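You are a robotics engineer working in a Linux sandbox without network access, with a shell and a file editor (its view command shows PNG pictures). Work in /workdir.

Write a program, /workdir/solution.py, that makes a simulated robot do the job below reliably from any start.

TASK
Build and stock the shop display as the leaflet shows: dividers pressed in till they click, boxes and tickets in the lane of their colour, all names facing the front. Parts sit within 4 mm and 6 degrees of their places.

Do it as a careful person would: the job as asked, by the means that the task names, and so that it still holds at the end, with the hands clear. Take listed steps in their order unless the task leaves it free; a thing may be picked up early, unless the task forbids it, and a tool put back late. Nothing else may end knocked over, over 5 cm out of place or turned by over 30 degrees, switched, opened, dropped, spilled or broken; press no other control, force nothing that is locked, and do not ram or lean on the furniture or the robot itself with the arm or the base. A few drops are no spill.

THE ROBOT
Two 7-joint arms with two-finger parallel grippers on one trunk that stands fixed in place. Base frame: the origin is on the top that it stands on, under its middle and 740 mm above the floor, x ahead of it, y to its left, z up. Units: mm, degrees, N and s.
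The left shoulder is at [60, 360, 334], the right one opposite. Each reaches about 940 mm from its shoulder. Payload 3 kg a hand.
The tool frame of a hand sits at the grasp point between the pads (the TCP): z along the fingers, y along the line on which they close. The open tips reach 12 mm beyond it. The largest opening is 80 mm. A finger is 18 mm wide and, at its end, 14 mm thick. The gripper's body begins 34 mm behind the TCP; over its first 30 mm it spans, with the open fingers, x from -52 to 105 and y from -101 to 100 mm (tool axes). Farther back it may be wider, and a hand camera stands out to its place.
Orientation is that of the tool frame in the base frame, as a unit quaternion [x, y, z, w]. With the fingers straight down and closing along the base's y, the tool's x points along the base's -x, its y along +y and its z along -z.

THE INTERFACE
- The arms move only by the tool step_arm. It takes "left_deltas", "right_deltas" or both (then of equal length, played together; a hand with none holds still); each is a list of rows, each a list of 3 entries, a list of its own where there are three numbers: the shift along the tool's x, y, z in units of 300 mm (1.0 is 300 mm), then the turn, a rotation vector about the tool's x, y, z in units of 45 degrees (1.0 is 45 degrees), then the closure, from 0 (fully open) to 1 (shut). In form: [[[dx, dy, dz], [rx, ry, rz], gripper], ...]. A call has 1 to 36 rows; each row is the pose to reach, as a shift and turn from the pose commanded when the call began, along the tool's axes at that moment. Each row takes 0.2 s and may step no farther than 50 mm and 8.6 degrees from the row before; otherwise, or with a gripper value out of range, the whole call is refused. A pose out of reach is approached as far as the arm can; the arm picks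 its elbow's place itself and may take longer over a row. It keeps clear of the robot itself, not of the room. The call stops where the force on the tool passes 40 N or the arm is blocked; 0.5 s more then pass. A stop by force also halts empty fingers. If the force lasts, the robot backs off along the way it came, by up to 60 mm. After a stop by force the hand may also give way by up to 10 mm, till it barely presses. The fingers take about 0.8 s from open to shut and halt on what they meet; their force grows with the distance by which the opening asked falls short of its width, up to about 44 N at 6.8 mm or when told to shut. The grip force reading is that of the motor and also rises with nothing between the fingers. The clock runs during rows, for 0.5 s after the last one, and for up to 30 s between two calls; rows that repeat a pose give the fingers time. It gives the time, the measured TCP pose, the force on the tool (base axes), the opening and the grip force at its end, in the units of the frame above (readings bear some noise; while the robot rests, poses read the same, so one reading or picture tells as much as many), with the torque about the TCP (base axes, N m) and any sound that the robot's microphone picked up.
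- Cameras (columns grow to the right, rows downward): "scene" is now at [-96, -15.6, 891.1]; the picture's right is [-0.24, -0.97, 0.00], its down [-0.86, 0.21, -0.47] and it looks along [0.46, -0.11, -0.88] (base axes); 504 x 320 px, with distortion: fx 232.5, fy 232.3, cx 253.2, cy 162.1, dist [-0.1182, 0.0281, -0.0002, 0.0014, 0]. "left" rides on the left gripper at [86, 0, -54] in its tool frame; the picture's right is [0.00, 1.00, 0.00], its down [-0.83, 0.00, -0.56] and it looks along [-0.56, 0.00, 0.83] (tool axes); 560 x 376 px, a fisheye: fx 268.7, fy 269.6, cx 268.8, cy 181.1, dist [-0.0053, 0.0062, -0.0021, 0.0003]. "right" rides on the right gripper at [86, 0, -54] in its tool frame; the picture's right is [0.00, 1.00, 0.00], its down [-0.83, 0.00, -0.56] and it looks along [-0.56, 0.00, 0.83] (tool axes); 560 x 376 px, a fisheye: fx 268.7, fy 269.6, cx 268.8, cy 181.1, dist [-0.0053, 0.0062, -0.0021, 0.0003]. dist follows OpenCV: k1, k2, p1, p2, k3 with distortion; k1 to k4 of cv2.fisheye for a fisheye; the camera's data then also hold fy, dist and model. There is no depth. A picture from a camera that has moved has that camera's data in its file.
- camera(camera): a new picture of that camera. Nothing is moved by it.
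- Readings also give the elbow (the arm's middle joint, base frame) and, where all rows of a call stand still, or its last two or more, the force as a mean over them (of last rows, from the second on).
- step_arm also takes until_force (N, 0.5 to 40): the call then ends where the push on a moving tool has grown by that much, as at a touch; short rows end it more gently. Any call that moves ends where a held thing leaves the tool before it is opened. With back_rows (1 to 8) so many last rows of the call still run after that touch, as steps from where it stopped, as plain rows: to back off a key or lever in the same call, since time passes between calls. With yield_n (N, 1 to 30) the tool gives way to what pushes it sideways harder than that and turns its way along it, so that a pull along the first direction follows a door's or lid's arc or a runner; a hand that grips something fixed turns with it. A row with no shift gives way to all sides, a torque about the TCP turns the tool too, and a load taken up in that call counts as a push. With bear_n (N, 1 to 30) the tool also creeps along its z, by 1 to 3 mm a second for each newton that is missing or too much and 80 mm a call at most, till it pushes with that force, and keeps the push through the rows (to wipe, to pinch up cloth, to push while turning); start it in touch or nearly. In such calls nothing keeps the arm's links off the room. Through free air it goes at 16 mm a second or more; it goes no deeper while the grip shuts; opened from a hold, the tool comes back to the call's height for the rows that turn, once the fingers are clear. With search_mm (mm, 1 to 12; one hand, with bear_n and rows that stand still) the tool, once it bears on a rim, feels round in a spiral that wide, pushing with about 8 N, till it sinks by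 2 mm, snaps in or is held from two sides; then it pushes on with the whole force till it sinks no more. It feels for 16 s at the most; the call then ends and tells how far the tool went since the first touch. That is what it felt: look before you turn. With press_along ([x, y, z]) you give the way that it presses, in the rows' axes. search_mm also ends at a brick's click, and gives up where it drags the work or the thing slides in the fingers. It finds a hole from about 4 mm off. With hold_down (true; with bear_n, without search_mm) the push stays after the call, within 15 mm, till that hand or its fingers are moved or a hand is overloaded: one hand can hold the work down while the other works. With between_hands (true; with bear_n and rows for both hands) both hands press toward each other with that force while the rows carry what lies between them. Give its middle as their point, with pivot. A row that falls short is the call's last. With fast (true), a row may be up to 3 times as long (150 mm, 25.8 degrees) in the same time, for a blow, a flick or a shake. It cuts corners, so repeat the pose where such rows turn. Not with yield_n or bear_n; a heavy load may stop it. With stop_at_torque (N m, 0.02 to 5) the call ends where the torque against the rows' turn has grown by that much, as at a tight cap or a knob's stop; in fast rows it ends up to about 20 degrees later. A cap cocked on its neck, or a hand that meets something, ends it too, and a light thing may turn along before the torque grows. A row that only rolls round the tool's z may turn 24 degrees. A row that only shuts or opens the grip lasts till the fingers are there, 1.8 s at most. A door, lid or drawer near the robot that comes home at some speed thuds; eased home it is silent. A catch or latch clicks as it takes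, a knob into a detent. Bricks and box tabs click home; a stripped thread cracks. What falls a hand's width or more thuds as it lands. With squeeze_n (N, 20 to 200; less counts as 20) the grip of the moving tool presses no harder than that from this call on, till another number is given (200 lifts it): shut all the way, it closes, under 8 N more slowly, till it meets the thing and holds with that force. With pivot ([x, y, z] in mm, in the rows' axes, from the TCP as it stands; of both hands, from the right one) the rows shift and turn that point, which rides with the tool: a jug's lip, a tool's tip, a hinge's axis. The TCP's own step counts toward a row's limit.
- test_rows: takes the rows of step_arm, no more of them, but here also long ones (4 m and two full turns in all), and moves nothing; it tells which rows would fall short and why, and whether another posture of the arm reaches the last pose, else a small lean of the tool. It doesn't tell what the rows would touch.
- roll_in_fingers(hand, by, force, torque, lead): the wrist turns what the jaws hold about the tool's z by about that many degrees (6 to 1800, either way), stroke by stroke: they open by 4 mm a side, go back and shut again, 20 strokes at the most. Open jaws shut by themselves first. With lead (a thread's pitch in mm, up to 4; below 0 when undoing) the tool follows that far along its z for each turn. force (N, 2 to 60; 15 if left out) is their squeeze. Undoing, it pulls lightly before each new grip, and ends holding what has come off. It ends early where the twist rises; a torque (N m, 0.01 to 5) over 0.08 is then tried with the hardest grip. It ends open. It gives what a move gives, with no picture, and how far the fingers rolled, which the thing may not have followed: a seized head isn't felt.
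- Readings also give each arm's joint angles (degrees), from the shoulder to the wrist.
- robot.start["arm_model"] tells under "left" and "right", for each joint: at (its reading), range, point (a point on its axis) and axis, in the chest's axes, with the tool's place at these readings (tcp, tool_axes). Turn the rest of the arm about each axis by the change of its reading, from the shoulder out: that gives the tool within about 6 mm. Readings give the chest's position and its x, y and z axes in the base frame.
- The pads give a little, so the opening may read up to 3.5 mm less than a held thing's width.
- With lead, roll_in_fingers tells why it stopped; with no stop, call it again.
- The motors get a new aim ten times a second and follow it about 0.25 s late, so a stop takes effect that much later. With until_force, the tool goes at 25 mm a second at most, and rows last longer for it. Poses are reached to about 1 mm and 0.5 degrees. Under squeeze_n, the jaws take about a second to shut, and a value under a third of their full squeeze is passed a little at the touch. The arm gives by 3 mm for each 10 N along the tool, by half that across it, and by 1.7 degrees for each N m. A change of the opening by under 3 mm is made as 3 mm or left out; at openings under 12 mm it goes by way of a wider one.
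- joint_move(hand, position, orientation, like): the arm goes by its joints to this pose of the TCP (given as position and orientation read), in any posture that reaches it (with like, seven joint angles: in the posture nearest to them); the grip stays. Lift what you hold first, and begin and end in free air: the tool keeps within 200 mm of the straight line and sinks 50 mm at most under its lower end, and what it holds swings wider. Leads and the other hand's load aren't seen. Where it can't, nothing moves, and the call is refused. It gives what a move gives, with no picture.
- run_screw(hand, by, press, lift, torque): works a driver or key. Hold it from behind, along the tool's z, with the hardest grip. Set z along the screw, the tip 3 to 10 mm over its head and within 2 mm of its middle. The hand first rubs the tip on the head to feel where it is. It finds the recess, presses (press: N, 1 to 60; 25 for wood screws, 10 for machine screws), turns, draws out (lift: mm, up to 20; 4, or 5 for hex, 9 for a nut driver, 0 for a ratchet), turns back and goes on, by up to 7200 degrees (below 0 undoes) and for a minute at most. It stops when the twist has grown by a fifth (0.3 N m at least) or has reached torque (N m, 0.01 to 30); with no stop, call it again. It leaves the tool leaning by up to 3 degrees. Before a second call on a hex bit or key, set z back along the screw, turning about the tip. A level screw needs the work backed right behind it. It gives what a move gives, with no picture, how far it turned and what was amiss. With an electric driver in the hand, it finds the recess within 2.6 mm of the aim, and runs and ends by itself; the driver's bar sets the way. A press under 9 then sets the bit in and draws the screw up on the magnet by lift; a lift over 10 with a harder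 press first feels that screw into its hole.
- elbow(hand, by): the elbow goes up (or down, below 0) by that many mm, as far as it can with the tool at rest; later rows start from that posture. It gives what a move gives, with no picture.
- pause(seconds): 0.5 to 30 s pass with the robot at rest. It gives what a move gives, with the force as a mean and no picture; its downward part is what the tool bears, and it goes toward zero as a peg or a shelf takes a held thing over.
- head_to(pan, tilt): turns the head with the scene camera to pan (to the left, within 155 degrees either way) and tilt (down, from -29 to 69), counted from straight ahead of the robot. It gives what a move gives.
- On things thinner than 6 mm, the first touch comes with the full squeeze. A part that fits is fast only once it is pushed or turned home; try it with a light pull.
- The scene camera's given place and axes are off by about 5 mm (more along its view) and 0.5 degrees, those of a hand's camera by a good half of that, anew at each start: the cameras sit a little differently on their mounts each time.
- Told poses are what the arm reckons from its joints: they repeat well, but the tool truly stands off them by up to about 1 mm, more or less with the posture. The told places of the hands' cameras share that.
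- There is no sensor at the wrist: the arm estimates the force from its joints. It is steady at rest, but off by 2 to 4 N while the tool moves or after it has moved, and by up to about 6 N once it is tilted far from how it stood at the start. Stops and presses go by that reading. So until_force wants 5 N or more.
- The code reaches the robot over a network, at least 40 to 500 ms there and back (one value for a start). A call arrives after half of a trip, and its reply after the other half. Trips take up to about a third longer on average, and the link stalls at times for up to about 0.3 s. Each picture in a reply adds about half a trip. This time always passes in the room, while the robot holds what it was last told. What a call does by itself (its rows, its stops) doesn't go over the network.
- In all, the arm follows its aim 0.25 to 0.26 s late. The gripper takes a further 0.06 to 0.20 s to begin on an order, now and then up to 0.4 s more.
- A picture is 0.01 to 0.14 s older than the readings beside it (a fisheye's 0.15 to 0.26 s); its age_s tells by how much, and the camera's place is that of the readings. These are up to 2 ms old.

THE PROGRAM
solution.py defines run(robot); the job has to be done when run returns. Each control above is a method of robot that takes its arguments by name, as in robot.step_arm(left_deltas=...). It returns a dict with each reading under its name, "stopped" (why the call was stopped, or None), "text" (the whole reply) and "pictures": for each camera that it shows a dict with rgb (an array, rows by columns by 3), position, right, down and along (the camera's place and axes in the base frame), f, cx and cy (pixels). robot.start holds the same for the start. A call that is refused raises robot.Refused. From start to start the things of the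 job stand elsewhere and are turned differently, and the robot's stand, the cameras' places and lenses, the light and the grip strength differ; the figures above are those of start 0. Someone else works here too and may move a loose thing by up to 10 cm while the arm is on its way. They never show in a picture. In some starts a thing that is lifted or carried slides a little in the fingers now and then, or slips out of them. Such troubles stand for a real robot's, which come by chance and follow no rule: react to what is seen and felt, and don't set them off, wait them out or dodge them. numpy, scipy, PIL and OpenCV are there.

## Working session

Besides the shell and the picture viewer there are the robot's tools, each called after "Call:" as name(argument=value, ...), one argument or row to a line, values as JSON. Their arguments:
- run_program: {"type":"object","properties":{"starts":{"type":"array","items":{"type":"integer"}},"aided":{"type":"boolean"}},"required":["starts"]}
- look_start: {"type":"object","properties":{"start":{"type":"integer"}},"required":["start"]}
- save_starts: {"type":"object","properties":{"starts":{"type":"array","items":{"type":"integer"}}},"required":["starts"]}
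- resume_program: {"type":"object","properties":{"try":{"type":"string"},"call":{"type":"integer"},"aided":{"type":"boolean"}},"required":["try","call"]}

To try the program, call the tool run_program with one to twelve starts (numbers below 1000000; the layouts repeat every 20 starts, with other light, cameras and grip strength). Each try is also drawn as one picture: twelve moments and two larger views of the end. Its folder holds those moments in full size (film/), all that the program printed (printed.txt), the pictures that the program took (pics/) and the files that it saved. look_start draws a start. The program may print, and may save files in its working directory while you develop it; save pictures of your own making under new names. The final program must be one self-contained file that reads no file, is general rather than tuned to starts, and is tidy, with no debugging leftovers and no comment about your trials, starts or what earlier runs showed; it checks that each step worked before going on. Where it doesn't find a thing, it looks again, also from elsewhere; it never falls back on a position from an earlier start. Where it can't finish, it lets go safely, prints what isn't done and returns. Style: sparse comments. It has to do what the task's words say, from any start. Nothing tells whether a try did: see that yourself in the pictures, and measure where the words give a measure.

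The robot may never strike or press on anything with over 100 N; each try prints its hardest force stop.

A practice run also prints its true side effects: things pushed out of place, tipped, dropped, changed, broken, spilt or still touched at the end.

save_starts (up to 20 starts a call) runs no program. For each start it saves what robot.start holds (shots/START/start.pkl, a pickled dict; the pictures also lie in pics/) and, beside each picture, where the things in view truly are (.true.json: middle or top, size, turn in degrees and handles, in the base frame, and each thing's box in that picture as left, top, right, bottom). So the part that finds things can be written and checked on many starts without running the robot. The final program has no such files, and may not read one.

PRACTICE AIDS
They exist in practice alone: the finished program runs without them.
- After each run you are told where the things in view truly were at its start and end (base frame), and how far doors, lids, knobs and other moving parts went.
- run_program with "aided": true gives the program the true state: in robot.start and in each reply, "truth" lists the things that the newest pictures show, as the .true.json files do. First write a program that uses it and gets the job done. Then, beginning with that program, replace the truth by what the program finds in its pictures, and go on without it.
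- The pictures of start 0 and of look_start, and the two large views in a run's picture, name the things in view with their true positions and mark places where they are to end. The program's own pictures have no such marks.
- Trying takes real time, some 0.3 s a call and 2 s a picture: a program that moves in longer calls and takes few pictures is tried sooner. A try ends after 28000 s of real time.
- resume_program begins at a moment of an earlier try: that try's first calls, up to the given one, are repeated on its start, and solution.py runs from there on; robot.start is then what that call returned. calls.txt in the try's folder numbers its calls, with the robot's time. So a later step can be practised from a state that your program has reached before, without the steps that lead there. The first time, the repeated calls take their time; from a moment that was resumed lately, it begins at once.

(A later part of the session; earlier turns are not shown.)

```bash
cd /workdir && head -c 29000 src/e_job.py
```

```text
# ---------------------------------------------------------------- the job

# The leaflet's stages. Each step is a kind of part, its colour, and its place on the base.
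STAGES = [[('divider', 'divider', (0, y, 9)) for y in SLOTS],
          [('rail', 'rail', (-42, 0, 9))],
          [('box', c, (-23, y, 21)) for c, y in reversed(LANES.items())],
          [('box', c, (20.3, y, 44.5)) for c, y in reversed(LANES.items())],
          [('panel', 'panel', (42, 0, 9))],
          [('ticket', c, (-45.7, LANES[c], 13)) for c in ('orange', 'teal', 'purple')]]
# Where to look for the kit, from the base: target, heading, pitch and distance of the camera.
SURVEY = {'left': [((20, 240), -130, 55, 290), ((20, 260), -200, 60, 280), ((10, 300), 0, 80, 260),
                   ((10, 190), 20, 70, 260)],
          'right': [((-40, -200), 0, 85, 290), ((0, -320), 0, 75, 300), ((60, -270), 120, 65, 330),
                    ((70, -200), 0, 90, 290)]}
SEARCH = [(-50, 230), (60, 250), (-40, 40), (80, 0), (0, -220), (-180, 120), (0, 380)]
# Parts are aimed toward a chamfer or wall to slide on; a divider lands front first, so its catch takes the push.
BIAS = {'rail': pose(0.7 * X), 'panel': pose(-1.3 * X), 'ticket': pose(1.6 * X, rot(-5.5 * Y)), 'box': np.eye(4),
        'divider': pose(R=rot(-0.9 * Y))}
# Where a part is tried, one place after another, till it goes in.
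ACROSS = [(0, 0), (0, 0), (-0.8, 0), (0.8, 0), (0, 2), (0, -2), (-1.6, 0), (1.6, 0), (0, 4), (0, -4)]
HOPS = [sign * 0.7 * k for k in range(1, 6) for sign in (1, -1)]
NUDGES = {'rail': ACROSS, 'panel': ACROSS, 'box': [(0, 0), (0, 0), (0, 2), (0, -2)],
          'divider': [(0, 0), (0, 0.9), (0, -0.9), (0, 1.8), (0, -1.8), (1, 0.4), (1, -0.4), (-1, 0.4), (-1, -0.4)],
          'ticket': [(0, 0), (0.8, 0), (-0.8, 0), (0, 1.5), (0, -1.5), (1.6, 0), (-1.6, 0)]}
STAND_NUDGES = {'ticket': [(x, 0) for x in (0, 1.2, -1.2, 2.4, -2.4, 3.6, -3.6)], 'box': [(0, 0)], 'rail': [(0, 0)],
                'divider': [(0, 0), (0, 1.5), (0, -1.5)], 'panel': [(0, 0), (0, 0), (1.5, 0), (-1.5, 0)]}
SQUEEZE = {'box': 20, 'ticket': 20}
# A part that stops less than this above its seat is in: on a stand, and in the display.
SHORT = {'divider': (9, 4.5), 'rail': (25, 9), 'panel': (9, 8), 'box': (25, 21), 'ticket': (7, 2.5)}
LEVER = 40
LONG, DEEP = ('rail', 'panel'), ('divider', 'box', 'panel')


class Job:
    def __init__(self, robot):
        self.robot = robot
        self.left, self.right = self.arms = [Arm(robot, 'left'), Arm(robot, 'right')]
        self.bench = Bench(self.arms)
        self.planner = Planner(self.bench)
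        self.active, self.done = None, []

    def undone(self):
        return [str(Thing(step[0], None, step[1])) for stage in STAGES for step in stage if step not in self.done]

    # Getting about

    def follow(self, arm, goal):
        for path in self.bench.paths(arm, arm.aim, goal, max(arm.opening, arm.asked), arm.load, arm.hold):
            if arm.manages(path[1:-3] + [goal]):
                return arm.play(arm.through(path))
        if self.step_aside(arm):
            return self.follow(arm, goal)
        raise Blocked(f'no free way for the {arm.name} hand')

    def step_aside(self, arm):
        """Frees a hand that cannot rise from where it is; False if there is no need or no way."""
        if arm.manages([shifted(arm.aim, 50 * Z)]):
            return False
        for x, y, z in ((0, 40, 20), (20, 20, 20), (15, 0, 30), (0, 80, 20), (40, 40, 40)):
            aside = shifted(arm.aim, (x, y * arm.side, z))
            room = min(self.bench.room(hand(round(arm.opening)), T, [arm.load]) for T in arm.line(arm.aim, aside, 8))
            if room > 1 and arm.manages([aside, shifted(aside, 80 * Z)]):
                note('aside', x, y, z)
                arm.move(aside)
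                return True
        return False

    def swing(self, arm, goal):
        if np.linalg.norm(arm.aim - goal) > 1:
            if arm.aim[2, 3] < 275:
                try:
                    self.follow(arm, arm.above(arm.aim))
                except Blocked:
                    self.follow(arm, arm.outward(at_height(arm.aim, 300)))
            arm.swing(goal)

    def engage(self, arm, goal=None):
        """One arm works at a time. It turns toward a far goal by its joints: straight moves let the elbow sag."""
        if self.active not in (None, arm):
            self.swing(self.active, self.active.home)
        self.active = arm
        if goal is not None and not arm.load:
            turn = arm.bearing(arm.above(goal)) - arm.bearing(arm.above(arm.aim))
            if arm.sag > 25 or abs(turn) > 30 or arm.bearing(arm.aim) > 120:
                self.swing(arm, arm.above(goal))

    def travel(self, arm, goal):
        self.engage(arm, goal)
        self.follow(arm, goal)

    def look(self, arm):
        view = arm.look()
        if arm.wood is not None:
            self.bench.note_bare(view)
        return view

    def tour(self, arm, wishes):
        """Takes those of the wished views that the arm can get to."""
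        views = []
        for wish in wishes:
            goal = self.bench.vantage(arm, *wish)
            if goal is not None:
                with suppress(Blocked):
                    self.travel(arm, goal)
                    views.append(self.look(arm))
        return views

    # Finding things

    def find_base(self):
        for arm in self.arms:
            arm.move(at_height(arm.aim, 320))
            arm.swing(arm.aloft(20 * arm.side))
        for pan, tilt in ((None, None), (0, 62), (25, 55), (-25, 55)):
            if pan is not None:
                self.robot.head_to(pan=pan, tilt=tilt)
            T = spot_base(View(self.robot.camera(camera='scene')['pictures']['scene']))
            if T is not None:
                return self.bench.lay_out(T)
        raise Trouble('the base is not in sight')

    def calibrate(self, arm):
        """Finds the base and the error of the camera's mount together, from three sides."""
        bench = self.bench
        for turn in (0, 20, -20):
            target = bench.base.pose[:3, 3] + 25 * Z
            views = self.tour(arm, [(target, turn - arm.side * yaw, down, 200)
                                    for yaw, down in ((0, 85), (90, 55), (180, 65))])
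            arm.mount_error = np.eye(4)
            base = fit(bench.base, views[:1], [], [9, 9, 0.01, 0.01, 0.01, 4], 3)
            for searches in (2, 0):
                base = fit(base, views, [], [3, 3, 0.5, 0.1, 0.1, 0.7], searches, arm)
            note('calibrate', arm.name, base.pose[:3, 3], base.quality, arm.mount_error[:3, 3])
            if len(views) == 3 and base.quality > 0.6:
                arm.base = base.pose
                bench.lay_out(base.pose)
                ring = carry(base.pose, grid(np.arange(-90, 91, 10), [-125, -115, 115, 125], [0]))
                arm.wood = np.median(np.concatenate(
                    [sample(v.hue, v.project(ring[v.shows(ring, [base])])) for v in views]), 0)[:2]
                for view in views:
                    bench.note_bare(view)
                return views
        raise Trouble('the base cannot be made out')

    def take_stock(self, views, lo, hi, kinds=GRIPS):
        """Checks the known parts against the views, and looks between lo and hi for those that are missing."""
        bench = self.bench
        for thing in [t for t in bench.things if not t.placed]:
            if ((thing.middle > lo) & (thing.middle < hi))[:2].all():
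                seen = fit(thing, views, bench.others(thing), looseness(thing) / 2)
                if seen.absent:
                    note('gone', str(thing))
                    bench.things.remove(thing)
                elif seen.seen > 100 and seen.quality > 0.65 and np.linalg.norm(seen.middle - thing.middle) > 4:
                    note('shifted', str(thing), seen.middle - thing.middle, seen.quality, truth(thing), truth(seen))
                    thing.pose = seen.pose
        for part in KIT:
            if bench.missing(*part) and part[0] in kinds:
                furniture = bench.fixed + bench.furniture[:1]
                for thing in detect(*part, views, bench.others(), furniture, lo, hi, bench.missing(*part)):
                    thing.handled = part in bench.touched
                    misses = sum(np.linalg.norm(thing.middle - place) < 15 for place in bench.phantoms)
                    if thing.quality > 0.8 or misses < (1 if thing.quality < 0.6 else 3):
                        bench.things.append(thing)
        for thing in bench.things:
            if thing.kind in PRINT and not thing.placed and thing.plain < 0.25:
                thing.plain = read_print(thing, views, bench.others(thing), thing.handled)
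            bench.note_holder(thing)
        note('stock', [(str(t), t.middle.round(), round(heading(t.pose)), round(t.quality, 2), round(t.plain, 2)) for t in bench.things if not t.placed and ((t.middle > lo) & (t.middle < hi))[:2].all()])

    def is_gone(self, thing, views):
        return fit(thing, views, self.bench.others(thing), looseness(thing) / 2).absent

    def survey(self, arm, views, kinds):
        centre = self.bench.base.pose
        wishes = [(carry(centre, (*at, 20)), *how) for at, *how in SURVEY[arm.name]]
        views = views + self.tour(arm, wishes)
        corners = carry(centre, grid([-170, 210], [-110 * arm.side, 470 * arm.side], [0]))
        self.take_stock(views, corners.min(0), corners.max(0), kinds)

    def nearer_arm(self, point):
        return self.left if point[1] > self.bench.base.middle[1] + 90 else self.right

    def study(self, thing, arm=None):
        """Close views of a thing's two faces."""
        facing = thing.pose[:3, :3] @ ((-Y if thing.kind == 'divider' else X) + 0.1 * Z)
        yaw, far = np.degrees(np.arctan2(facing[1], facing[0])), 220 if thing.kind == 'panel' else 170
        return self.tour(arm or self.nearer_arm(thing.middle),
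                         [(thing.middle, yaw + turn, down, far) for turn, down in ((15, 55), (165, 55), (-60, 70))])

    def find_front(self, thing):
        views, others = self.study(thing), self.bench.others(thing)
        seen = settle(thing, views, others)
        if views and thing.handled and seen.quality < 0.8:
            around = self.bench.fixed + self.bench.furniture[:1], thing.middle - 70, thing.middle + 70
            for other in detect(thing.kind, thing.colour, views, others, *around, 1):
                if other.quality > seen.quality + 0.1:
                    seen, thing.plain = other, 0
        if thing.kind in PRINT:
            seen.plain = read_print(seen, views, others, thing.handled)
        note('front', str(thing), thing.plain, seen.plain, seen.quality, rotvec(seen.pose @ inv(thing.pose)), truth(seen))
        if seen.plain < min(thing.plain, 0.25):
            seen = fit(thing, views, others, looseness(thing), 2)
        if seen.quality > 0.4:
            thing.pose, thing.shape, thing.plain = seen.pose, seen.shape, max(seen.plain, thing.plain)
        thing.studied = True

    def look_around(self, point, distance=240):
        """Takes stock near a point, from three sides."""
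        arm = self.nearer_arm(point)
        target = np.r_[point[:2], 30]
        middle = arm.split(pose(target, DOWN))
        views = self.tour(arm, [(target, middle[1] - middle[2] + turn, down, distance)
                                for turn, down in ((-110, 65), (0, 75), (110, 65))])
        if views:
            self.take_stock(views, target - 170, target + 170)
        return views

    def track_base(self, arm):
        """Finds the base again, in case it has been pushed."""
        bench = self.bench
        views = self.tour(arm, [(bench.base.middle, -arm.side * yaw, 60, 200) for yaw in (0, 90, 180)])
        base = fit(bench.base.at(arm.base), views, bench.things, [6, 6, 0.01, 0.01, 0.01, 3], 3)
        note('track', base.pose[:3, 3] - arm.base[:3, 3], rotvec(base.pose @ inv(arm.base)), base.quality, base.seen)
        if base.quality > 0.55:
            bench.move_base(base.pose @ inv(arm.base))

    def get_ready(self):
        self.find_base()
        self.bench.barred = [Thing('unseen', self.bench.base.pose)]
        for arm, kinds in ((self.left, ('box', 'ticket')), (self.right, GRIPS)):
            self.survey(arm, self.calibrate(arm)[:1], kinds)
        self.bench.barred = []
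        for part in KIT:
            self.search(*part, 2)

    def search(self, kind, colour, count=None):
        """Looks over the board, place by place, while such a part is missing."""
        side = 1 if kind in ('box', 'ticket') else -1
        for x, y in SEARCH[:count]:
            if self.bench.missing(kind, colour):
                self.look_around(carry(self.bench.frame, (x, side * y, 0)), 220)

    def in_pocket(self, colour, goal):
        """The pose of the ticket that stands in or on that pocket, read from the front; None if there is none."""
        for arm in self.arms:
            ticket = Thing('ticket', arm.base @ inv(self.bench.base.pose) @ goal, colour)
            for view in self.tour(arm, [(ticket.middle, 0, 45, 170)]):
                shift = face_shift(ticket, view)
                note('pocket', colour, arm.name, shift, truth(ticket))
                if shift:
                    return goal @ pose(shift)
        return None

    def find(self, kind, colour, goal):
        if kind == 'ticket' and (kind, colour) in self.bench.touched:
            ticket, *_ = self.bench.loose(kind, colour) + [Thing(kind, goal, colour)]
            unsure = ticket.distance(goal[:3, 3]) < 25 and not ticket.studied
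            if unsure and (T := self.in_pocket(colour, goal)) is not None:
                ticket.pose, ticket.plain, ticket.handled, ticket.studied = T, 1, True, True
                if ticket not in self.bench.things:
                    self.bench.things.append(ticket)
        self.search(kind, colour, 3 if self.bench.loose(kind, colour) else None)
        found = self.bench.loose(kind, colour)
        if not found:
            raise Trouble('it is nowhere to be seen')
        for thing in found:
            if not thing.studied and (thing.plain < 0.25 or thing.handled):
                self.find_front(thing)
        return found

    # Handling

    def workable(self, move):
        """Whether there is a way for the move that the arm can follow."""
        arm, grip = move.arm, move.grip
        start, end = move.taking(move.start), move.target @ grip.pose
        high, lifted = arm.outward(raised(start, 55)), shifted(start, Z * (22 + LEVER * bool(move.askew)))
        self.engage(arm, high)
        if not grip.width:
            return arm.manages([high, start, end])
        if not arm.manages([high, start]):
            return False
        hover = end if move.handed else shifted(end, Z * HOVER[move.thing.kind])
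        paths = self.bench.paths(arm, lifted, hover, grip.width, move.thing, grip.pose)
        return any(arm.manages([high, lifted, *path[1:-3], hover, end, arm.outward(raised(end, 55))])
                   for path in islice(paths, 8))

    def next_plan(self, things, goal):
        things = sorted(things, key=lambda t: (not t.upright, np.linalg.norm(t.middle - goal[:3, 3])))
        for plan in self.planner.plans(things, goal):
            if all(self.workable(move) for move in reversed(plan)):
                return plan[:1 + [move.handed for move in plan].index(False)]
        raise Trouble('no hand can get at it')

    def approach(self, move):
        """Brings the hand over a thing, and checks that it and its neighbours are where they were."""
        arm, thing, bench = move.arm, move.thing, self.bench
        arm.asked = move.opening
        for _ in range(3):
            tool = move.taking(thing.pose)
            depth = max(thing.heights[1] - tool[2, 3], 0)
            self.travel(arm, arm.outward(raised(tool, depth + 38)))
            views = [self.look(arm)]
            seen = fit(thing, views, bench.others(thing), looseness(thing) / 2)
            note('pick', str(thing), arm.name, move.grip.pose[:3, 3], move.askew, rotvec(tool @ inv(pose(R=DOWN))).round(), 'moved', seen.middle - thing.middle, rotvec(seen.pose @ inv(thing.pose)), round(seen.quality, 2), round(seen.seen), truth(seen))
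            if seen.quality < 0.45:
                seen = fit(thing, views + self.study(thing, arm), bench.others(thing), looseness(thing), 2)
                if seen.quality < 0.45:
                    bench.things.remove(thing)
                    bench.phantoms.append(thing.middle)
                    raise Trouble(f'the {thing} is not where it was')
                self.travel(arm, arm.outward(raised(move.taking(seen.pose), depth + 38)))
            shift = np.linalg.norm(seen.middle - thing.middle)
            thing.pose = seen.pose
            bench.note_holder(thing)
            if shift < 4:
                break
        if thing.kind == 'rail' and thing.upright:
            self.check_pockets(thing, views)
        if thing.kind == 'ticket' and thing.handled:
            self.check_print(thing, views)
        for other in bench.others(thing, bench.base):
            if not other.placed and other.distance(thing.middle) < 150 and self.is_gone(other, views):
                over = arm.aim
                if self.is_gone(other, self.study(other, arm)):
                    bench.things.remove(other)
                    raise Trouble(f'the {other} is not where it was')
                self.travel(arm, over)
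        arm.move(raised(move.taking(thing.pose), depth + 18))

    def check_pockets(self, rail, views):
        """Which side the rail's pockets are on shows best from straight above."""
        seen = settle(rail, views, self.bench.others(rail))
        note('pockets', seen.plain, round(angle(seen.pose[:3, 0], rail.pose[:3, 0])))
        if seen.plain > max(rail.plain / 2, 0.2):
            rail.plain = max(rail.plain, seen.plain)
            if angle(seen.pose[:3, 0], rail.pose[:3, 0]) > 90:
                rail.pose = seen.pose
                raise Trouble('the rail is the other way round')

    def check_print(self, ticket, views):
        seen = ticket.at(ticket.pose)
        plain = read_print(seen, views, self.bench.others(ticket) + self.bench.barred, True)
        turn = inv(seen.pose) @ ticket.pose
        note('print', ticket.plain, plain, rotvec(turn))
        if ticket.plain < 0.25 or plain > max(ticket.plain / 2, 0.25):
            ticket.pose, ticket.plain = seen.pose, plain
            if not np.allclose(turn, np.eye(4)):
                for arm in (arm for arm in self.arms if arm.load):
                    arm.hold, arm.origin = turn @ arm.hold, None
                raise Trouble(f'the {ticket} is the other way round')

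    def sweep(self, move):
        arm, thing = move.arm, move.thing
        way, tool = (move.target - move.start)[:3, 3], move.taking(thing.pose)
        self.planner.swept.append((thing.middle, way))
        thing.handled, thing.studied = True, False
        self.bench.touched.add((thing.kind, thing.colour))
        for goal in (tool, tool, shifted(tool, way), shifted(tool, way)):
            if arm.tool[2, 3] < tool[2, 3] + 2 or goal is tool:
                arm.move(goal, step=3, until_force=8, touching=True)
            note('sweep', str(thing), way, arm.tool[:3, 3], arm.force, truth(thing))
        back = shifted(arm.aim, -3 * unit(way))
        thing.pose = laid_flat(thing.at(shifted(thing.pose, (back - tool)[:3, 3] * (1, 1, 0))), True).pose
        arm.move(back, arm.outward(raised(back, 60)), step=15, touching=True)
        self.look_around(thing.middle, 190)

    def grasp(self, move):
        arm, thing, grip = move.arm, move.thing, move.grip
        tool = backed(move.taking(thing.pose), -grip.sink)
        for _ in range(2):
            arm.move(tool, step=1.5 if grip.sink else 35, until_force=9, touching=True)
            short = np.linalg.norm((arm.tool - tool)[:3, 3])
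            if short < 2.5:
                break
        if short > 2.5 + 2 * grip.sink:
            raise Trouble(f'the fingers met something beside the {thing}')
        off = inv(move.taking(thing.pose)) @ arm.tool
        thing.handled = True
        self.bench.touched.add((thing.kind, thing.colour))
        if move.askew:
            arm.grip(0, squeeze_n=20)
            note('askew', arm.opening, arm.force, truth(thing))
            arm.move(shifted(arm.aim, Z * LEVER), step=5, touching=True)
        arm.grip(0, squeeze_n=SQUEEZE.get(thing.kind, 200))
        note('grasp', str(thing), arm.name, grip.width, arm.opening, arm.force, truth(thing))
        if not max(grip.width - 4.5, 1.5) < arm.opening < grip.width + 3:
            if arm.opening < 1.5:
                self.bench.things.remove(thing)
                self.bench.phantoms.append(thing.middle)
            arm.grip(move.opening)
            raise Trouble(f'the fingers missed the {thing}')
        # The pads square the part up and centre it.
        arm.hold = grip.pose @ pose(off[:3, 3] * (1, 0, 1), rot(Y * rotvec(off)[1]))
        arm.load, arm.width, arm.origin, arm.heard = thing, arm.opening, None, ''
        thing.shape, thing.studied = SHAPES[thing.kind], False

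    def bring(self, arm, T):
        """Lifts the load and carries it to T."""
        arm.move(shifted(arm.aim, Z * 22), step=10)
        self.travel(arm, T @ arm.hold)
        if not arm.holds():
            raise Trouble(f'the {arm.load} slipped out')
        arm.load.pose = arm.tool @ inv(arm.hold)

    def hand_over(self, giving, taking):
        giver, taker, thing, bench = giving.arm, taking.arm, giving.thing, self.bench
        self.bring(giver, giving.target)
        bench.barred = [Thing('hand', giver.tool, shape=hand(round(giver.opening)))]
        self.active, taker.asked = taker, taking.opening
        try:
            self.travel(taker, backed(thing.pose @ taking.grip.pose, 55))
            views, others = [self.look(taker)], bench.others(thing) + bench.barred
            seen = fit(thing, views, others, twists_about(thing.shape.middle, np.eye(3), [1.5] * 6))
            note('pass', str(thing), taker.name, taking.grip.pose[:3, 3], seen.middle - thing.middle, rotvec(seen.pose @ inv(thing.pose)), round(seen.quality, 2), round(seen.seen), truth(seen), truth(thing))
            if seen.quality > 0.5:
                thing.pose = seen.pose
                if thing.kind == 'ticket':
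                    self.check_print(thing, views)
            taker.move(backed(thing.pose @ taking.grip.pose, 35))
            self.grasp(taking)
        finally:
            spare, self.active = (giver, taker) if taker.load else (taker, giver)
            bench.barred, spare.load = [], None
            spare.grip(min(spare.opening + 14, 80))
            away = backed(spare.aim, 70)
            spare.move(away, spare.outward(at_height(away, max(away[2, 3], 280))), step=20, touching=True)
            spare.swing(spare.home)

    def check_hold(self, arm, view, short):
        """Checks the load. Of one that stopped short, it measures how it sits in the fingers."""
        if not arm.holds():
            raise Trouble(f'the {arm.load} slipped out')
        load, others = arm.load, self.bench.others(arm.load)
        load.pose = arm.tool @ inv(arm.hold)
        note('held', str(load), truth(load))
        freedom = twists_about(arm.hold[:3, 3], arm.hold[:3, :3], [1.5, 0.3, 1.2, 0.3, 2, 0.3])
        seen = fit(load, [view], others, freedom)
        slid = fit(load.at(shifted(load.pose, -Z * short)), [view], others, freedom)
        note('hold', str(load), *[((t.middle - load.middle).round(1).tolist(), rotvec(t.pose @ inv(load.pose)).round().tolist(), round(t.quality, 2), round(t.evidence)) for t in (seen, slid)])
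        if 0 < short < 26 and load.kind in DEEP and slid.quality > max(seen.quality + 0.15, 0.6):
            load.pose = slid.pose
        elif short and (load.kind in LONG and seen.quality > 0.5 or load.kind == 'box' and seen.quality > 0.7):
            load.pose = seen.pose
        arm.hold = inv(load.pose) @ arm.tool

    def sight(self, arm, view):
        """The base's pose as this view shows it. While much of it is bare, one view also tells if it has moved."""
        bench = self.bench
        base = fit(bench.base.at(arm.base), [view], bench.things, [0.7, 0.7, 0.5, 0.1, 0.1, 0.2], 0)
        if arm.load.kind not in ('panel', 'ticket'):
            moved = fit(bench.base.at(arm.base), [view], bench.things, [3, 3, 0.3, 0.1, 0.1, 1], 2)
            if moved.quality > max(base.quality + 0.12, 0.6):
                note('BASE MOVED', moved.pose[:3, 3] - arm.base[:3, 3], base.quality, moved.quality)
                bench.move_base(moved.pose @ inv(arm.base))
                base = moved
        note('base', base.pose[:3, 3] - arm.base[:3, 3], rotvec(base.pose), round(base.quality, 2), round(base.seen))
        if base.seen > 120 and base.quality < 0.3:
            raise Misfit('the base has moved')
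        return base.pose

    def put(self, arm, target, final):
        kind, place = arm.load.kind, inv(self.bench.base.pose) @ target
        self.bring(arm, shifted(target, Z * HOVER[kind]))
        short, stops, snapping = 0, [], final and kind == 'divider'
        for nudge in NUDGES[kind] if final else STAND_NUDGES[kind]:
            view = self.look(arm)
            self.check_hold(arm, view, short)
            seat = self.sight(arm, view) @ place @ BIAS[kind] if final else target
            short = self.lower(arm, seat @ pose((*nudge, 0)), final, HOVER[kind])
            if final and kind in LONG:
                short = self.find_notches(arm, seat @ pose((*nudge, 0)), short)
            clicked = snapping and short < 26 and self.press(arm, 22)
            stops.append(short)
            # In its holder, a divider that has slid down in the fingers stops equally high wherever it is tried.
            level = kind == 'divider' and not final and len(stops) > 2 and np.ptp(stops) < 1.5 and short < 12
            if clicked or level or short < SHORT[kind][final]:
                break
            arm.move(shifted(arm.aim, Z * (target[2, 3] + HOVER[kind] - (arm.aim @ inv(arm.hold))[2, 3])), step=12)
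        else:
            if kind == 'rail':
                arm.load.plain = 0
            raise Misfit(f'the {arm.load} does not go in')
        self.let_go(arm, seat)
        if snapping and not clicked:
            self.press_divider(arm, seat)
        if final and kind == 'ticket':
            self.straighten(seat @ inv(BIAS[kind]))

    def find_notches(self, arm, seat, short):
        """Hops a rail or panel that stands in the dividers' slots sideways, till its notches drop over them."""
        for side in HOPS:
            if not SHORT[arm.load.kind][1] <= short < 18:
                break
            note('hop', side)
            arm.move(shifted(arm.aim, 4 * Z), touching=True)
            short = self.lower(arm, seat @ pose(side * Y), True, short + 4)
        return short

    def lower(self, arm, seat, final, height):
        """Feels the load down from that height, and tells how far above its seat it stops."""
        kind, tool = arm.load.kind, seat @ arm.hold
        hanging = kind == 'ticket' and final
        if hanging:
            ahead = shifted(tool, -8 * seat[:3, 0])
            arm.move(shifted(ahead, Z * height))
            arm.move(shifted(ahead, Z * 9), until_force=8)
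        arm.move(shifted(tool, Z * (9 if hanging else 18 if kind == 'ticket' else height)), touching=hanging)
        for _ in range(4):
            before = arm.tool[2, 3]
            touched = arm.move(shifted(tool, -Z * (0 if hanging else 5)), step=1.2 if kind == 'ticket' else 35,
                               until_force=6 if kind == 'ticket' else 7, touching=True)
            short = arm.tool[2, 3] - tool[2, 3]
            note('lower', kind, touched, round(short, 1), arm.force, arm.heard)
            if short < min(SHORT[kind][final], 6) or before - arm.tool[2, 3] < 3 or 'snap' in arm.heard:
                break
        return short

    def press(self, arm, force):
        """Pushes down harder and harder until something clicks."""
        for _ in range(14):
            if 'snap' in arm.heard or 'click' in arm.heard or arm.force[2] > force:
                break
            arm.move(shifted(arm.aim, -Z * (2 if arm.force[2] < 26 else 1)), touching=True)
            note('press', arm.tool[2, 3], arm.force, arm.heard)
        return 'snap' in arm.heard or 'click' in arm.heard

    def press_divider(self, arm, seat):
        """Presses on the middle of the divider's top edge with the shut fingertips."""
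        R = arm.aim[:3, :3]
        tip = fingertip(R, seat[:3, :3] @ (0.34, 0, -1))
        arm.grip(0)
        for x in (0, -8, 8):
            tool = pose(carry(seat, (x, 0, 55 + 0.34 * x)) - tip, R)
            arm.move(shifted(tool, 25 * Z))
            arm.move(shifted(tool, -3 * Z), until_force=7)
            clicked = self.press(arm, 
```

```bash
cd /workdir && tail -c +29001 src/e_job.py
```

```text
34)
            arm.move(arm.outward(shifted(tool, 45 * Z)), step=15)
            if clicked:
                return
        raise Trouble('the divider does not click')

    def straighten(self, seat):
        """Tips a ticket that has dropped into its pocket back against the rail, with the shut fingertips."""
        back = seat[:3, 0]
        ways = [(arm, seat[:3, :3] @ grip.pose[:3, :3]) for arm in self.arms for grip in GRIPS['ticket'] if grip.drop]
        ways.sort(key=lambda way: np.linalg.norm(way[1] - way[0].aim[:3, :3]) + 3 * (way[0] is not self.active))
        for arm, R in ways:
            tool = pose(carry(seat, (-0.8, 0, 26)) - fingertip(R, back), R)
            ahead = shifted(tool, -9 * back)
            if arm.reaches(ahead) and self.bench.room(hand(0), ahead) > 1:
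                with suppress(Blocked):
                    self.travel(arm, shifted(ahead, 25 * Z))
                    arm.grip(0)
                    arm.move(ahead, step=10)
                    arm.move(tool, ahead, shifted(ahead, 40 * Z), step=4, touching=True)
                    return
        note('NOT STRAIGHTENED')

    def let_go(self, arm, rest=None):
        if arm.force[2] > 4:
            arm.move(shifted(arm.aim, Z * min(arm.force[2] / 3.3 - 0.5, 8)), touching=True)
        arm.load.pose = arm.tool @ inv(arm.hold) if rest is None else rest
        gap, arm.load = 5.5 if arm.load.kind == 'ticket' else 10, None
        with suppress(Trouble):
            arm.grip(max(arm.width + gap, 14))
        arm.move(raised(arm.aim, 25), arm.outward(raised(arm.aim, 55)), step=15, touching=True)

    def slide(self, arm, target):
        """Slides the panel along its holder, upright; where a notch catches, it tries a little to one side."""
        start = arm.load.pose
        way = (target - start)[:3, 3] * (1, 1, 0)
        end, foot = shifted(arm.aim, way), carry(start, 7 * Z)
        origin = twist(np.r_[1.5 * Z, rotvec(self.bench.frame @ inv(start))], foot) @ arm.aim
        for side, yaw in ((0, 0), (2, 0), (-2, 0), (0, 1), (0, -1), (4, 0), (-4, 0), (1.5, 1.5), (-1.5, -1.5), (0, 0)):
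            line = shifted(origin, side * start[:3, 0]) @ pose(R=rot(origin[2, :3] * yaw))
            done = (arm.tool - line)[:3, 3] @ unit(way)
            arm.move(shifted(line, unit(way) * max(done - 5, 0)), touching=True)
            if not arm.move(shifted(line, way), until_force=9, touching=True):
                arm.move(end, touching=True)
                return self.let_go(arm)
            note('slide caught', side, arm.tool[:3, 3])
        self.let_go(arm)
        raise Trouble('the panel does not slide')

    def confirm(self, thing, goal, views=None):
        """Checks that a part sits at its goal; before saying no, it looks more closely."""
        seen, others = thing.at(goal), self.bench.others(thing)
        if thing.kind != 'ticket':
            views = views or [self.look(self.active)]
            seen = refit(thing, goal, views, others)
            note('confirm', str(thing), seen.middle - thing.at(goal).middle, rotvec(seen.pose @ inv(goal)), round(seen.quality, 2), round(seen.seen), truth(seen))
            if seen.quality < 0.35 or not seen.sits_at(goal) or thing.kind in LONG and not thing.placed:
                seen = refit(thing, goal, views + self.study(thing), others)
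                note('closer', str(thing), seen.middle - thing.at(goal).middle, rotvec(seen.pose @ inv(goal)), round(seen.quality, 2), round(seen.seen), truth(seen))
        elif (T := self.in_pocket(thing.colour, goal)) is not None:
            seen.pose, seen.quality, thing.studied = T, 1, True
        thing.placed = seen.quality >= 0.35 and seen.sits_at(goal)
        thing.pose = goal if thing.placed else seen.pose
        if seen.quality < 0.35:
            self.bench.things.remove(thing)
        if not thing.placed:
            raise Misfit(f'the {thing} does not sit right')

    def advance(self, plan, kind, place):
        """Carries out a plan; True if that puts a part in its place."""
        arm, thing = plan[-1].arm, plan[-1].thing
        self.approach(plan[0])
        if not plan[0].grip.width:
            self.sweep(plan[0])
            return False
        self.grasp(plan[0])
        plan[0].arm.origin = thing.pose if thing.upright or thing.flat else None
        if thing.kind != kind:
            self.slide(arm, plan[0].target)
            self.find_front(thing)
            return False
        for giving, taking in pairwise(plan):
            self.hand_over(giving, taking)
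        self.put(arm, plan[-1].target, plan[-1].final)
        if plan[-1].final:
            self.confirm(thing, self.bench.base.pose @ pose(place))
        else:
            thing.handled = not thing.upright
        return plan[-1].final

    def complete(self, stage):
        """Does the steps of a stage. One that gives trouble waits till the others have made room."""
        failures, tries, doubts = Counter(), Counter(), {step: Counter() for step in stage}
        while steps := [step for step in stage if step not in self.done]:
            step = min(steps, key=lambda s: failures[s] + 2 * all(not t.upright for t in self.bench.loose(*s[:2])))
            kind, colour, place = step
            goal, plan, self.planner.doubts = self.bench.base.pose @ pose(place), [], doubts[step]
            tries[step] += 1
            if failures[step] >= 12 or tries[step] > 24:
                raise Trouble(f'too many attempts with the {Thing(kind, None, colour)} failed')
            note('STEP', step, tries[step])
            try:
                things = self.find(kind, colour, goal)
                home = next((t for t in things if t.sits_at(goal) and kind != 'divider'), None)
                if home:
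                    home.pose = goal
                    if kind == 'ticket':
                        self.straighten(goal)
                    home.placed = True
                else:
                    plan = self.next_plan(things, goal)
                if home or self.advance(plan, kind, place):
                    self.done.append(step)
            except Trouble as trouble:
                note('TROUBLE', trouble)
                print(f'Trouble with the {Thing(kind, None, colour)}: {trouble}.')
                failures[step] += 1 if plan else 3
                for move in plan:
                    doubts[step][move.arm, move.grip] += 1 if isinstance(trouble, Blocked) else 0.5
                with suppress(Trouble):
                    self.empty_hand()
                if isinstance(trouble, Misfit):
                    with suppress(Trouble):
                        self.track_base(self.active)
                suspects = [move.thing for move in plan] + self.bench.loose(kind, colour) + [self.bench.base]
                with suppress(Trouble):
                    self.look_around(suspects[0].middle)
                    self.search(kind, colour, 4)

    def inspect(self):
        """Looks the display over, and strikes off the steps whose parts have been knocked out of place."""
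        bench, arm = self.bench, self.active
        views = self.tour(arm, [(bench.base.middle + 25 * Z, -arm.side * yaw, 60, 190) for yaw in (0, 90, 180)])
        note('inspect')
        for step in [step for step in self.done if step[0] in PRINT]:
            goal = bench.base.pose @ pose(step[2])
            thing = min(bench.things, key=lambda t: np.linalg.norm((t.pose - goal)[:3, 3]))
            try:
                self.confirm(thing, goal, views)
            except Misfit as trouble:
                print(f'On inspection, {trouble}.')
                self.done.remove(step)

    def empty_hand(self):
        """Sets down what is still held, back in its place or on a bare spot, and lifts the hand."""
        arm, thing = self.active, self.active.load
        arm.play([arm.aim], touching=True)
        if thing and arm.holds() and arm.origin is not None:
            with suppress(Trouble):
                self.put(arm, arm.origin, False)
        if arm.load and arm.holds():
            self.set_down(arm)
        if arm.load:
            thing.pose, arm.load = arm.tool @ inv(arm.hold), None
            self.bench.things.remove(thing)
        arm.move(arm.outward(raised(arm.aim, 50)), step=15, touching=True)

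    def set_down(self, arm):
        thing, bench = arm.load, self.bench
        stance = centred(laid_flat(thing.at(pose(R=DOWN) @ inv(arm.hold) if arm.origin is None else arm.origin)))
        for spot in bench.spots(thing, arm.tool[:3, 3], (35, 12)):
            tool = spot @ stance @ arm.hold
            if arm.reaches(tool) and bench.hand_room(thing, tool, round(arm.width) + 10) > 0:
                with suppress(Trouble):
                    self.bring(arm, shifted(spot @ stance, 40 * Z))
                break
        if arm.holds():
            arm.move(at_height(arm.aim, 12), until_force=7, touching=True)
            self.let_go(arm)


def run(robot):
    job = Job(robot)
    try:
        job.get_ready()
        for _ in range(3):
            for stage in STAGES:
                job.complete(stage)
            try:
                job.inspect()
            except Trouble as trouble:
                print(f'Trouble with the inspection: {trouble}.')
                job.empty_hand()
                continue
            if not job.undone():
                break
    except Trouble as trouble:
        print(f'Stopped: {trouble}.')
    print(f'Not done: {", ".join(job.undone())}.' if job.undone() else 'The display is built and stocked.')
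    if job.active:
        with suppress(Trouble):
            job.swing(job.active, job.active.home)
```

```bash
cd /workdir && cat src/c_arm.py && cat dev/lib.py && cat dev/resume.sh dev/multi.sh dev/build.sh /tmp/drops.py
```

```text
# ---------------------------------------------------------------- arms

UPPER_ARM, FOREARM, FLANGE = 327, 393, 207


class Arm:
    def __init__(self, robot, name):
        self.robot, self.name = robot, name
        self.side = 1 if name == 'left' else -1
        self.shoulder = np.array([60.0, 360 * self.side, 334])
        self.home = self.aloft(135 if name == 'left' else 0)
        self.limit = -215 if name == 'left' else -360
        self.mount_error, self.wood, self.base = np.eye(4), None, None
        self.load, self.hold, self.width, self.origin = None, None, 0, None
        self.heard = ''
        self.read(robot.start)
        self.aim = self.tool
        self.asked = min(self.opening, 80.0)

    def read(self, reply):
        name = self.name
        self.tool = pose(reply[name + '_position'], Rotation.from_quat(reply[name + '_orientation']).as_matrix())
        self.force = np.array(reply[name + '_contact_force'])
        self.opening, self.sag = reply[name + '_grip_width'], abs(reply[name + '_joint angles'][2])
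        self.heard += ' '.join(line for line in reply['text'].split('\n') if line.startswith('heard'))

    def bearing(self, T):
        x, y, _ = backed(T, FLANGE)[:3, 3] - self.shoulder
        return np.degrees(np.arctan2(y, x))

    def split(self, T):
        """The tool's lean, its turn, and the turn's distance from the middle of the wrist's range."""
        axis = cross(-Z, T[:3, 2])
        lean = unit(axis) * np.degrees(np.arctan2(np.linalg.norm(axis), -T[2, 2]))
        middle = self.bearing(T) - 45 * self.side
        off = (heading(rot(-lean) @ T[:3, :3]) - middle + 180) % 360 - 180
        return lean, middle + off, off

    def stretch(self, T):
        flange = backed(T, FLANGE)[:3, 3] - self.shoulder
        out = unit(flange * (1, 1, 0))
        return np.linalg.norm(flange - 88 * unit(out - (out @ T[:3, 2]) * T[:3, 2]))

    def roll(self, T):
        """How far the last joint is from the middle of its range, with the elbow straight up."""
        flange = backed(T, FLANGE)[:3, 3] - self.shoulder
        hinge = unit(cross(Z, flange))
        for _ in range(3):
            wrist = flange - 88 * cross(T[:3, 2], hinge)
            far = np.clip(np.linalg.norm(wrist), 100, 715)
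            dip = 12 + np.degrees(np.arccos((far ** 2 + FOREARM ** 2 - UPPER_ARM ** 2) / (2 * far * FOREARM)))
            hinge = unit(cross(rot(dip * unit(cross(Z, wrist))) @ wrist, T[:3, 2]))
        rough = self.split(T)[2]
        roll = np.degrees(np.arctan2(-hinge @ T[:3, 0], hinge @ T[:3, 1])) + 45 * self.side
        return max(abs(rough), abs(rough + (roll - rough + 180) % 360 - 180))

    def reaches(self, T):
        return (T[2, 2] < -0.25 and T[1, 3] * self.side > self.limit and 220 < self.stretch(T) < 705
                and self.roll(T) < 155)

    def strain(self, T):
        """Grows toward the end of the wrist's range, with the reach, and near the other arm's column."""
        apart = np.linalg.norm((backed(T, FLANGE)[:3, 3] - self.shoulder * (1, -1, 1))[:2])
        return max(0, self.roll(T) - 125) / 20 + self.stretch(T) / 400 + max(0, 215 - apart) / 10

    def outward(self, T):
        """The pose, moved away from the shoulder if the elbow cannot fold that far."""
        for _ in range(30):
            if self.stretch(T) > 220:
                break
            T = shifted(T, 6 * unit((T[:3, 3] - self.shoulder) * (1, 1, 0)))
        return T

    def aloft(self, bearing, off=0.0):
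        """An upright pose at the shoulder's height, in that direction from it."""
        return pose(self.shoulder + rot(Z * bearing) @ (430, 0, -14), hand_turn(bearing - 45 * self.side + off))

    def above(self, T):
        """The pose aloft that is nearest to T and clear of the wall."""
        bearing = np.clip(self.bearing(T), -60 if self.side > 0 else -20, 60)
        return self.aloft(bearing, np.clip(self.split(T)[2], -140, 140))

    def line(self, A, B, step=35.0, turn=7.5):
        (lean0, yaw0, _), (lean1, yaw1, _) = self.split(A), self.split(B)
        d = B[:3, 3] - A[:3, 3]
        n = int(np.ceil(max(1, np.linalg.norm(d) / step,
                            np.hypot(np.linalg.norm(lean1 - lean0), yaw1 - yaw0) / turn)))
        return [pose(A[:3, 3] + d * t, rot(lean0 + (lean1 - lean0) * t) @ hand_turn(yaw0 + (yaw1 - yaw0) * t))
                for t in np.arange(1, n + 1) / n]

    def through(self, goals, step=35.0, turn=7.5):
        return [T for A, B in pairwise([self.aim, *goals]) for T in self.line(A, B, step, turn)]

    def rows(self, path):
        back, rows, turn = inv(self.aim), [], np.zeros(3)
        for D in (back @ T for T in path):
            v = rotvec(D)
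            turn = min(v, v - 360 * unit(v), key=lambda w: np.linalg.norm(w - turn))
            rows.append([list(D[:3, 3] / 300), list(turn / 45), float(1 - self.asked / 80)])
        return {self.name + '_deltas': rows}

    def manages(self, goals):
        """Asks the robot whether the arm gets through these poses."""
        path = self.through(goals, 200, 45)
        try:
            return 'short' not in self.robot.test_rows(**self.rows(path))['text']
        except self.robot.Refused:
            return False

    def play(self, path, touching=False, **options):
        """Runs through the poses; True if the guard on the force ended the move."""
        while path:
            back = inv(self.aim)
            n = next((k for k, T in enumerate(path[:36]) if np.linalg.norm(rotvec(back @ T)) > 165), 36)
            part, path = path[:n], path[n:]
            try:
                reply = self.robot.step_arm(**self.rows(part), **options)
            except self.robot.Refused as refusal:
                raise Blocked(str(refusal)) from None
            self.read(reply)
            start, self.aim = self.aim, part[-1]
            miss = self.tool[:3, 3] - self.aim[:3, 3]
            lean = rotvec(self.tool @ inv(self.aim))
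            if reply['stopped']:
                self.aim = self.tool
                if 'until_force' in options and 'the force on the tool' in reply['stopped']:
                    return True
                raise (Blocked if 'blocked' in reply['stopped'] else Trouble)(reply['stopped'].split(';')[0])
            if touching:
                if 'out of reach' in reply['text']:
                    self.aim = self.tool
                    break
                continue
            if np.linalg.norm(miss) > 5 or np.linalg.norm(lean) > 3:
                self.aim = self.tool
                raise Blocked(f'the {self.name} arm fell short')
            # Rows count from the commanded pose, which is only known through the readings.
            gain = min(1.0, 0.4 + np.linalg.norm(self.aim[:3, 3] - start[:3, 3]) / 300)
            self.aim = pose(self.aim[:3, 3] + gain * miss, rot(0.3 * lean) @ self.aim[:3, :3])
        return False

    def move(self, *goals, step=35.0, **options):
        return self.play(self.through([T for goal in goals for T in (goal, goal)], step), **options)

    def swing(self, T):
        """Goes by the joints, into the posture with the elbow straight up."""
        if abs(self.bearing(T) - self.bearing(self.aim)) > 105:
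            self.swing(self.aloft((self.bearing(T) + self.bearing(self.aim)) / 2))
        like = [-self.side * self.bearing(T), 0, 0, 140, 0, 45, self.side * self.split(T)[2] - 45]
        for _ in range(3):
            with suppress(self.robot.Refused):
                reply = self.robot.joint_move(hand=self.name, position=list(T[:3, 3]), like=like,
                                              orientation=list(Rotation.from_matrix(T[:3, :3]).as_quat()))
                break
        else:
            raise Blocked(f'the {self.name} arm cannot swing round')
        self.read(reply)
        self.aim = self.tool if reply['stopped'] else T
        if reply['stopped']:
            raise Blocked(reply['stopped'].split(';')[0])

    def grip(self, opening, **options):
        self.asked = opening
        self.play([self.aim] * 2, touching=True, **options)

    def holds(self):
        return self.opening > max(self.width - 4, 1.5)

    def look(self):
        return View(self.robot.camera(camera=self.name)['pictures'][self.name], self)
import glob, pickle, sys, time
import numpy as np, cv2
for _f in sorted(glob.glob('/workdir/src/[a-y]_*.py')):
    exec(compile(open(_f).read(), _f, 'exec'), globals())
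np.set_printoptions(precision=2, suppress=True, linewidth=160)
def loadlog(d):
    L = pickle.load(open(d + '/log.pkl', 'rb'))
    for n, k, r in L[1:]:
        for p in r['pictures'].values(): p['rgb'] = cv2.imdecode(p['rgb'], 1)
    return L
class FakeRobot:
    Refused = RuntimeError
    def __init__(s, L): s.start = L[0][2]
def views_of(L, arms=None):
    arms = arms or {n: Arm(FakeRobot(L), n) for n in ('left', 'right')}
    out = {'left': [], 'right': [], 'scene': []}
    for i, (n, k, r) in enumerate(L[1:], 1):
        if 'left_position' in r:
            for a in arms.values(): a.read(r)
        if n == 'camera':
            c = k['camera']; v = View(r['pictures'][c], arms.get(c)); v.call = i; out[c].append(v)
    return arms, out
KIND = {'rail': 'rail', 'panel': 'panel', 'box': 'box', 'ticket': 'ticket', 'divider': 'divider'}
def truths(r):
    out = []
    for t in r['truth']:
        k = t['name'].split()[-1]
        if k not in KIND: continue
        S = dict(rail=RAIL, panel=PANEL, box=BOX, ticket=TICKET, divider=DIVIDER)[k]
        R = rot(Z * (t['yaw'] + 90))
        out.append((k, t['name'].split()[0] if k in ('box', 'ticket') else k, S, pose(np.array(t['centre']) - R @ S.middle, R), t))
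    return out
def true_base(r):
    t = [t for t in r['truth'] if t['name'] == 'teal price ticket'][0]['centre']
    return pose((t[0] + 100, t[1] - 260, 9.))
def save(name, ims, cols=1):
    h = max(i.shape[0] for i in ims); w = max(i.shape[1] for i in ims)
    W = np.zeros((h * ((len(ims) + cols - 1) // cols), w * cols, 3), np.uint8)
    for k, i in enumerate(ims):
        if i.ndim == 2: i = np.dstack([i] * 3)
        W[h * (k // cols):h * (k // cols) + i.shape[0], w * (k % cols):w * (k % cols) + i.shape[1]] = i
    cv2.imwrite(name, W[..., ::-1])
def overlay(v, items, sc=3, gamma=1., pad=15, crop=True):
    im = cv2.resize((255 * (v.rgb / 255.) ** gamma).astype(np.uint8), None, fx=sc, fy=sc, interpolation=cv2.INTER_CUBIC)
    Q = []
    for S, T in items:
        eye = carry(inv(T), v.camera()[:3, 3]); k = ~S.hides(eye, S.at)
        q = np.round((v.project(carry(T, S.at[k])) + .5) * sc - .5).astype(int)
        q = q[(q[:, 0] >= 0) & (q[:, 1] >= 0) & (q[:, 0] < im.shape[1]) & (q[:, 1] < im.shape[0])]
        im[q[:, 1], q[:, 0]] = (255, 255, 0); Q.append(q)
    Q = np.concatenate(Q)
    if crop and len(Q):
        lo = np.maximum(Q.min(0) - pad * sc, 0); hi = Q.max(0) + pad * sc; im = im[lo[1]:hi[1], lo[0]:hi[0]]
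    return np.ascontiguousarray(im[::-1, ::-1] if v.arm else im)
SURVEYS = sorted(glob.glob('/workdir/runs/008_*') + glob.glob('/workdir/runs/009_*'))
def note(*a): print(*a)
def truth(t): return ''
def restore(run, k):
    src = open('/workdir/src/zz_dev.py').read(); a = src.index('def _restore'); g = dict(globals(), _pickle=pickle)
    exec(src[a:src.index('_install, _ready')], g)
    L = [pickle.load(open(f'/workdir/runs/{run}/log.pkl', 'rb'))[0]]
    if 'arm_model' not in L[0][2]: L = [(0, 0, pickle.load(open('/workdir/shots/0/start.pkl', 'rb')))]
    job = Job(FakeRobot(L)); g['_restore'](job, [x for x in pickle.load(open(f'/workdir/runs/{run}/snaps.pkl', 'rb')) if x[0] == k][0][2])
    return job
from types import SimpleNamespace
def cases(who, runs=None):
    for f in sorted(glob.glob('/workdir/dev/data/*.pkl')):
        run = f.split('/')[-1][:-4]
        if runs and not any(r in run for r in runs): continue
        L = pickle.load(open(f'/workdir/runs/{run}/log.pkl', 'rb'))
        for c in pickle.load(open(f, 'rb')):
            if c['who'] != who: continue
            mk = lambda t: Thing(t[0], t[1], t[2], FRAMED_RAIL if t[3] else None)
            def view(call, st):
                p = dict(L[call][2]['pictures'][st['name']]); p['rgb'] = cv2.imdecode(p['rgb'], 1); return View(p, SimpleNamespace(**st))
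            th = mk(c['thing']); tr = [x for x in L[c['views'][-1][0]][2].get('truth', []) if x['name'].endswith(th.kind)]
            tr = min(tr, key=lambda x: np.linalg.norm(th.middle - x['centre'])) if tr else None
            yield SimpleNamespace(run=run, call=c['call'], thing=th, others=[mk(o) for o in c['others']], hold=c['hold'], truth=tr,
                                  get=lambda c=c, view=view: [view(*v) for v in c['views']])
STEPS = [s for st in STAGES for s in st]
def snap(run, call):
    tags = [x[0] for x in pickle.load(open(f'/workdir/runs/{run}/snaps.pkl', 'rb')) if isinstance(x[0], int) and x[0] <= call]
    return restore(run, tags[-1])
def blockers(b, shape, T, without=()):
    out = []
    for t in b.fixed + b.furniture + b.holders + b.others(*without):
        d = min(t.distance(carry(T, shape.at)).min(), shape.distance(carry(inv(T) @ t.pose, t.shape.at)).min())
        if d < 3: out.append(f'{t}:{d:.0f}')
    z = carry(T, shape.at)[:, 2].min()
    return out + [f'table:{z:.0f}'] * bool(z < 2)
def why(job, t, only=lambda g: True):
    for n, g in enumerate(GRIPS[t.kind]):
        tool = t.pose @ g.pose
        if abs(tool[2, 1]) < .75 and tool[2, 2] < -.25 and only(g):
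            print(n, g.pose[:3, 3].round(), 'w', g.width, 'lean', round(angle(tool[:3, 2], -Z)), ''.join(a.name[0] for a in job.arms if a.reaches(tool)), blockers(job.bench, hand(g.width + 10), tool, [t]))
def view_at(job, L, c):
    name = L[c][1]['camera']; a = getattr(job, name); a.read(next(L[i][2] for i in range(c, -1, -1) if 'left_position' in L[i][2]))
    p = dict(L[c][2]['pictures'][name]); p['rgb'] = cv2.imdecode(p['rgb'], 1); return View(p, a)
def rawlog(run): return pickle.load(open(f'/workdir/runs/{run}/log.pkl', 'rb'))
_restore0 = restore
def restore(run, k):
    job = _restore0(run, k)
    for t in job.bench.things: t.plain = max(t.plain, 0.0)
    return job
#!/bin/bash
# resume.sh RUN LOGCALL [LASTSTAGE] : resumes at the last snapshot at or before that log index
cd /workdir; dev/build.sh $EXTRA >/dev/null
python - "$@" <<'P'
import sys,pickle,zlib,base64
run,k=sys.argv[1],int(sys.argv[2]); last=int(sys.argv[3]) if len(sys.argv)>3 else 99
tag,call,s=[x for x in pickle.load(open(f'runs/{run}/snaps.pkl','rb')) if (x[0] if isinstance(x[0],int) else x[0][1])<=k][-1]
pt=None if isinstance(tag,int) else [float(v) for v in tag[2]]
open('solution.py','a').write(f'_RESUME = ({k}, {base64.b64encode(zlib.compress(s))!r}, {last}, {call}, {pt})\n'); print('tag',tag,'call',call)
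P
#!/bin/bash
# multi.sh EXTRA LASTSTAGE RUN:CALL ... : one build that resumes from any of these snapshots, with a random seed
cd /workdir; dev/build.sh $1 >/dev/null; shift
python - "$@" <<'P'
import sys,pickle,zlib,base64
last=int(sys.argv[1]); R={}
for a in sys.argv[2:]:
    run,k=a.split(':'); k=int(k)
    tag,call,s=[x for x in pickle.load(open(f'runs/{run}/snaps.pkl','rb')) if (x[0] if isinstance(x[0],int) else x[0][1])<=k][-1]
    pt=None if isinstance(tag,int) else [float(v) for v in tag[2]]
    t=float([l for l in open(f'runs/{run}/calls.txt') if l.split()[0]==str(call)][0].split()[1])
    R[t]=(k,base64.b64encode(zlib.compress(s)),last,call,pt); print(run,'call',call,'t',t)
open('solution.py','a').write(f'''_RESUMES = {R!r}
_run2 = run
def run(robot):
    global _RESUME, _SEED
    _SEED = int.from_bytes(__import__('os').urandom(3), 'big')
    _RESUME = _RESUMES[min(_RESUMES, key=lambda t: abs(t - robot.start['time']))]
    _run2(robot)
''')
P
#!/bin/bash
# build.sh [final|extra.py]
cd /workdir
if [ "$1" = final ]; then cat src/[a-y]_*.py | grep -v '^ *note(' > solution.py; else cat src/[a-y]_*.py $1 src/zz_dev.py > solution.py; fi
python -m py_compile solution.py && wc -l solution.py
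_DROPS = {'ticket': 4, 'box': 6, 'divider': 4}; _SPAN = (20, 300)
```

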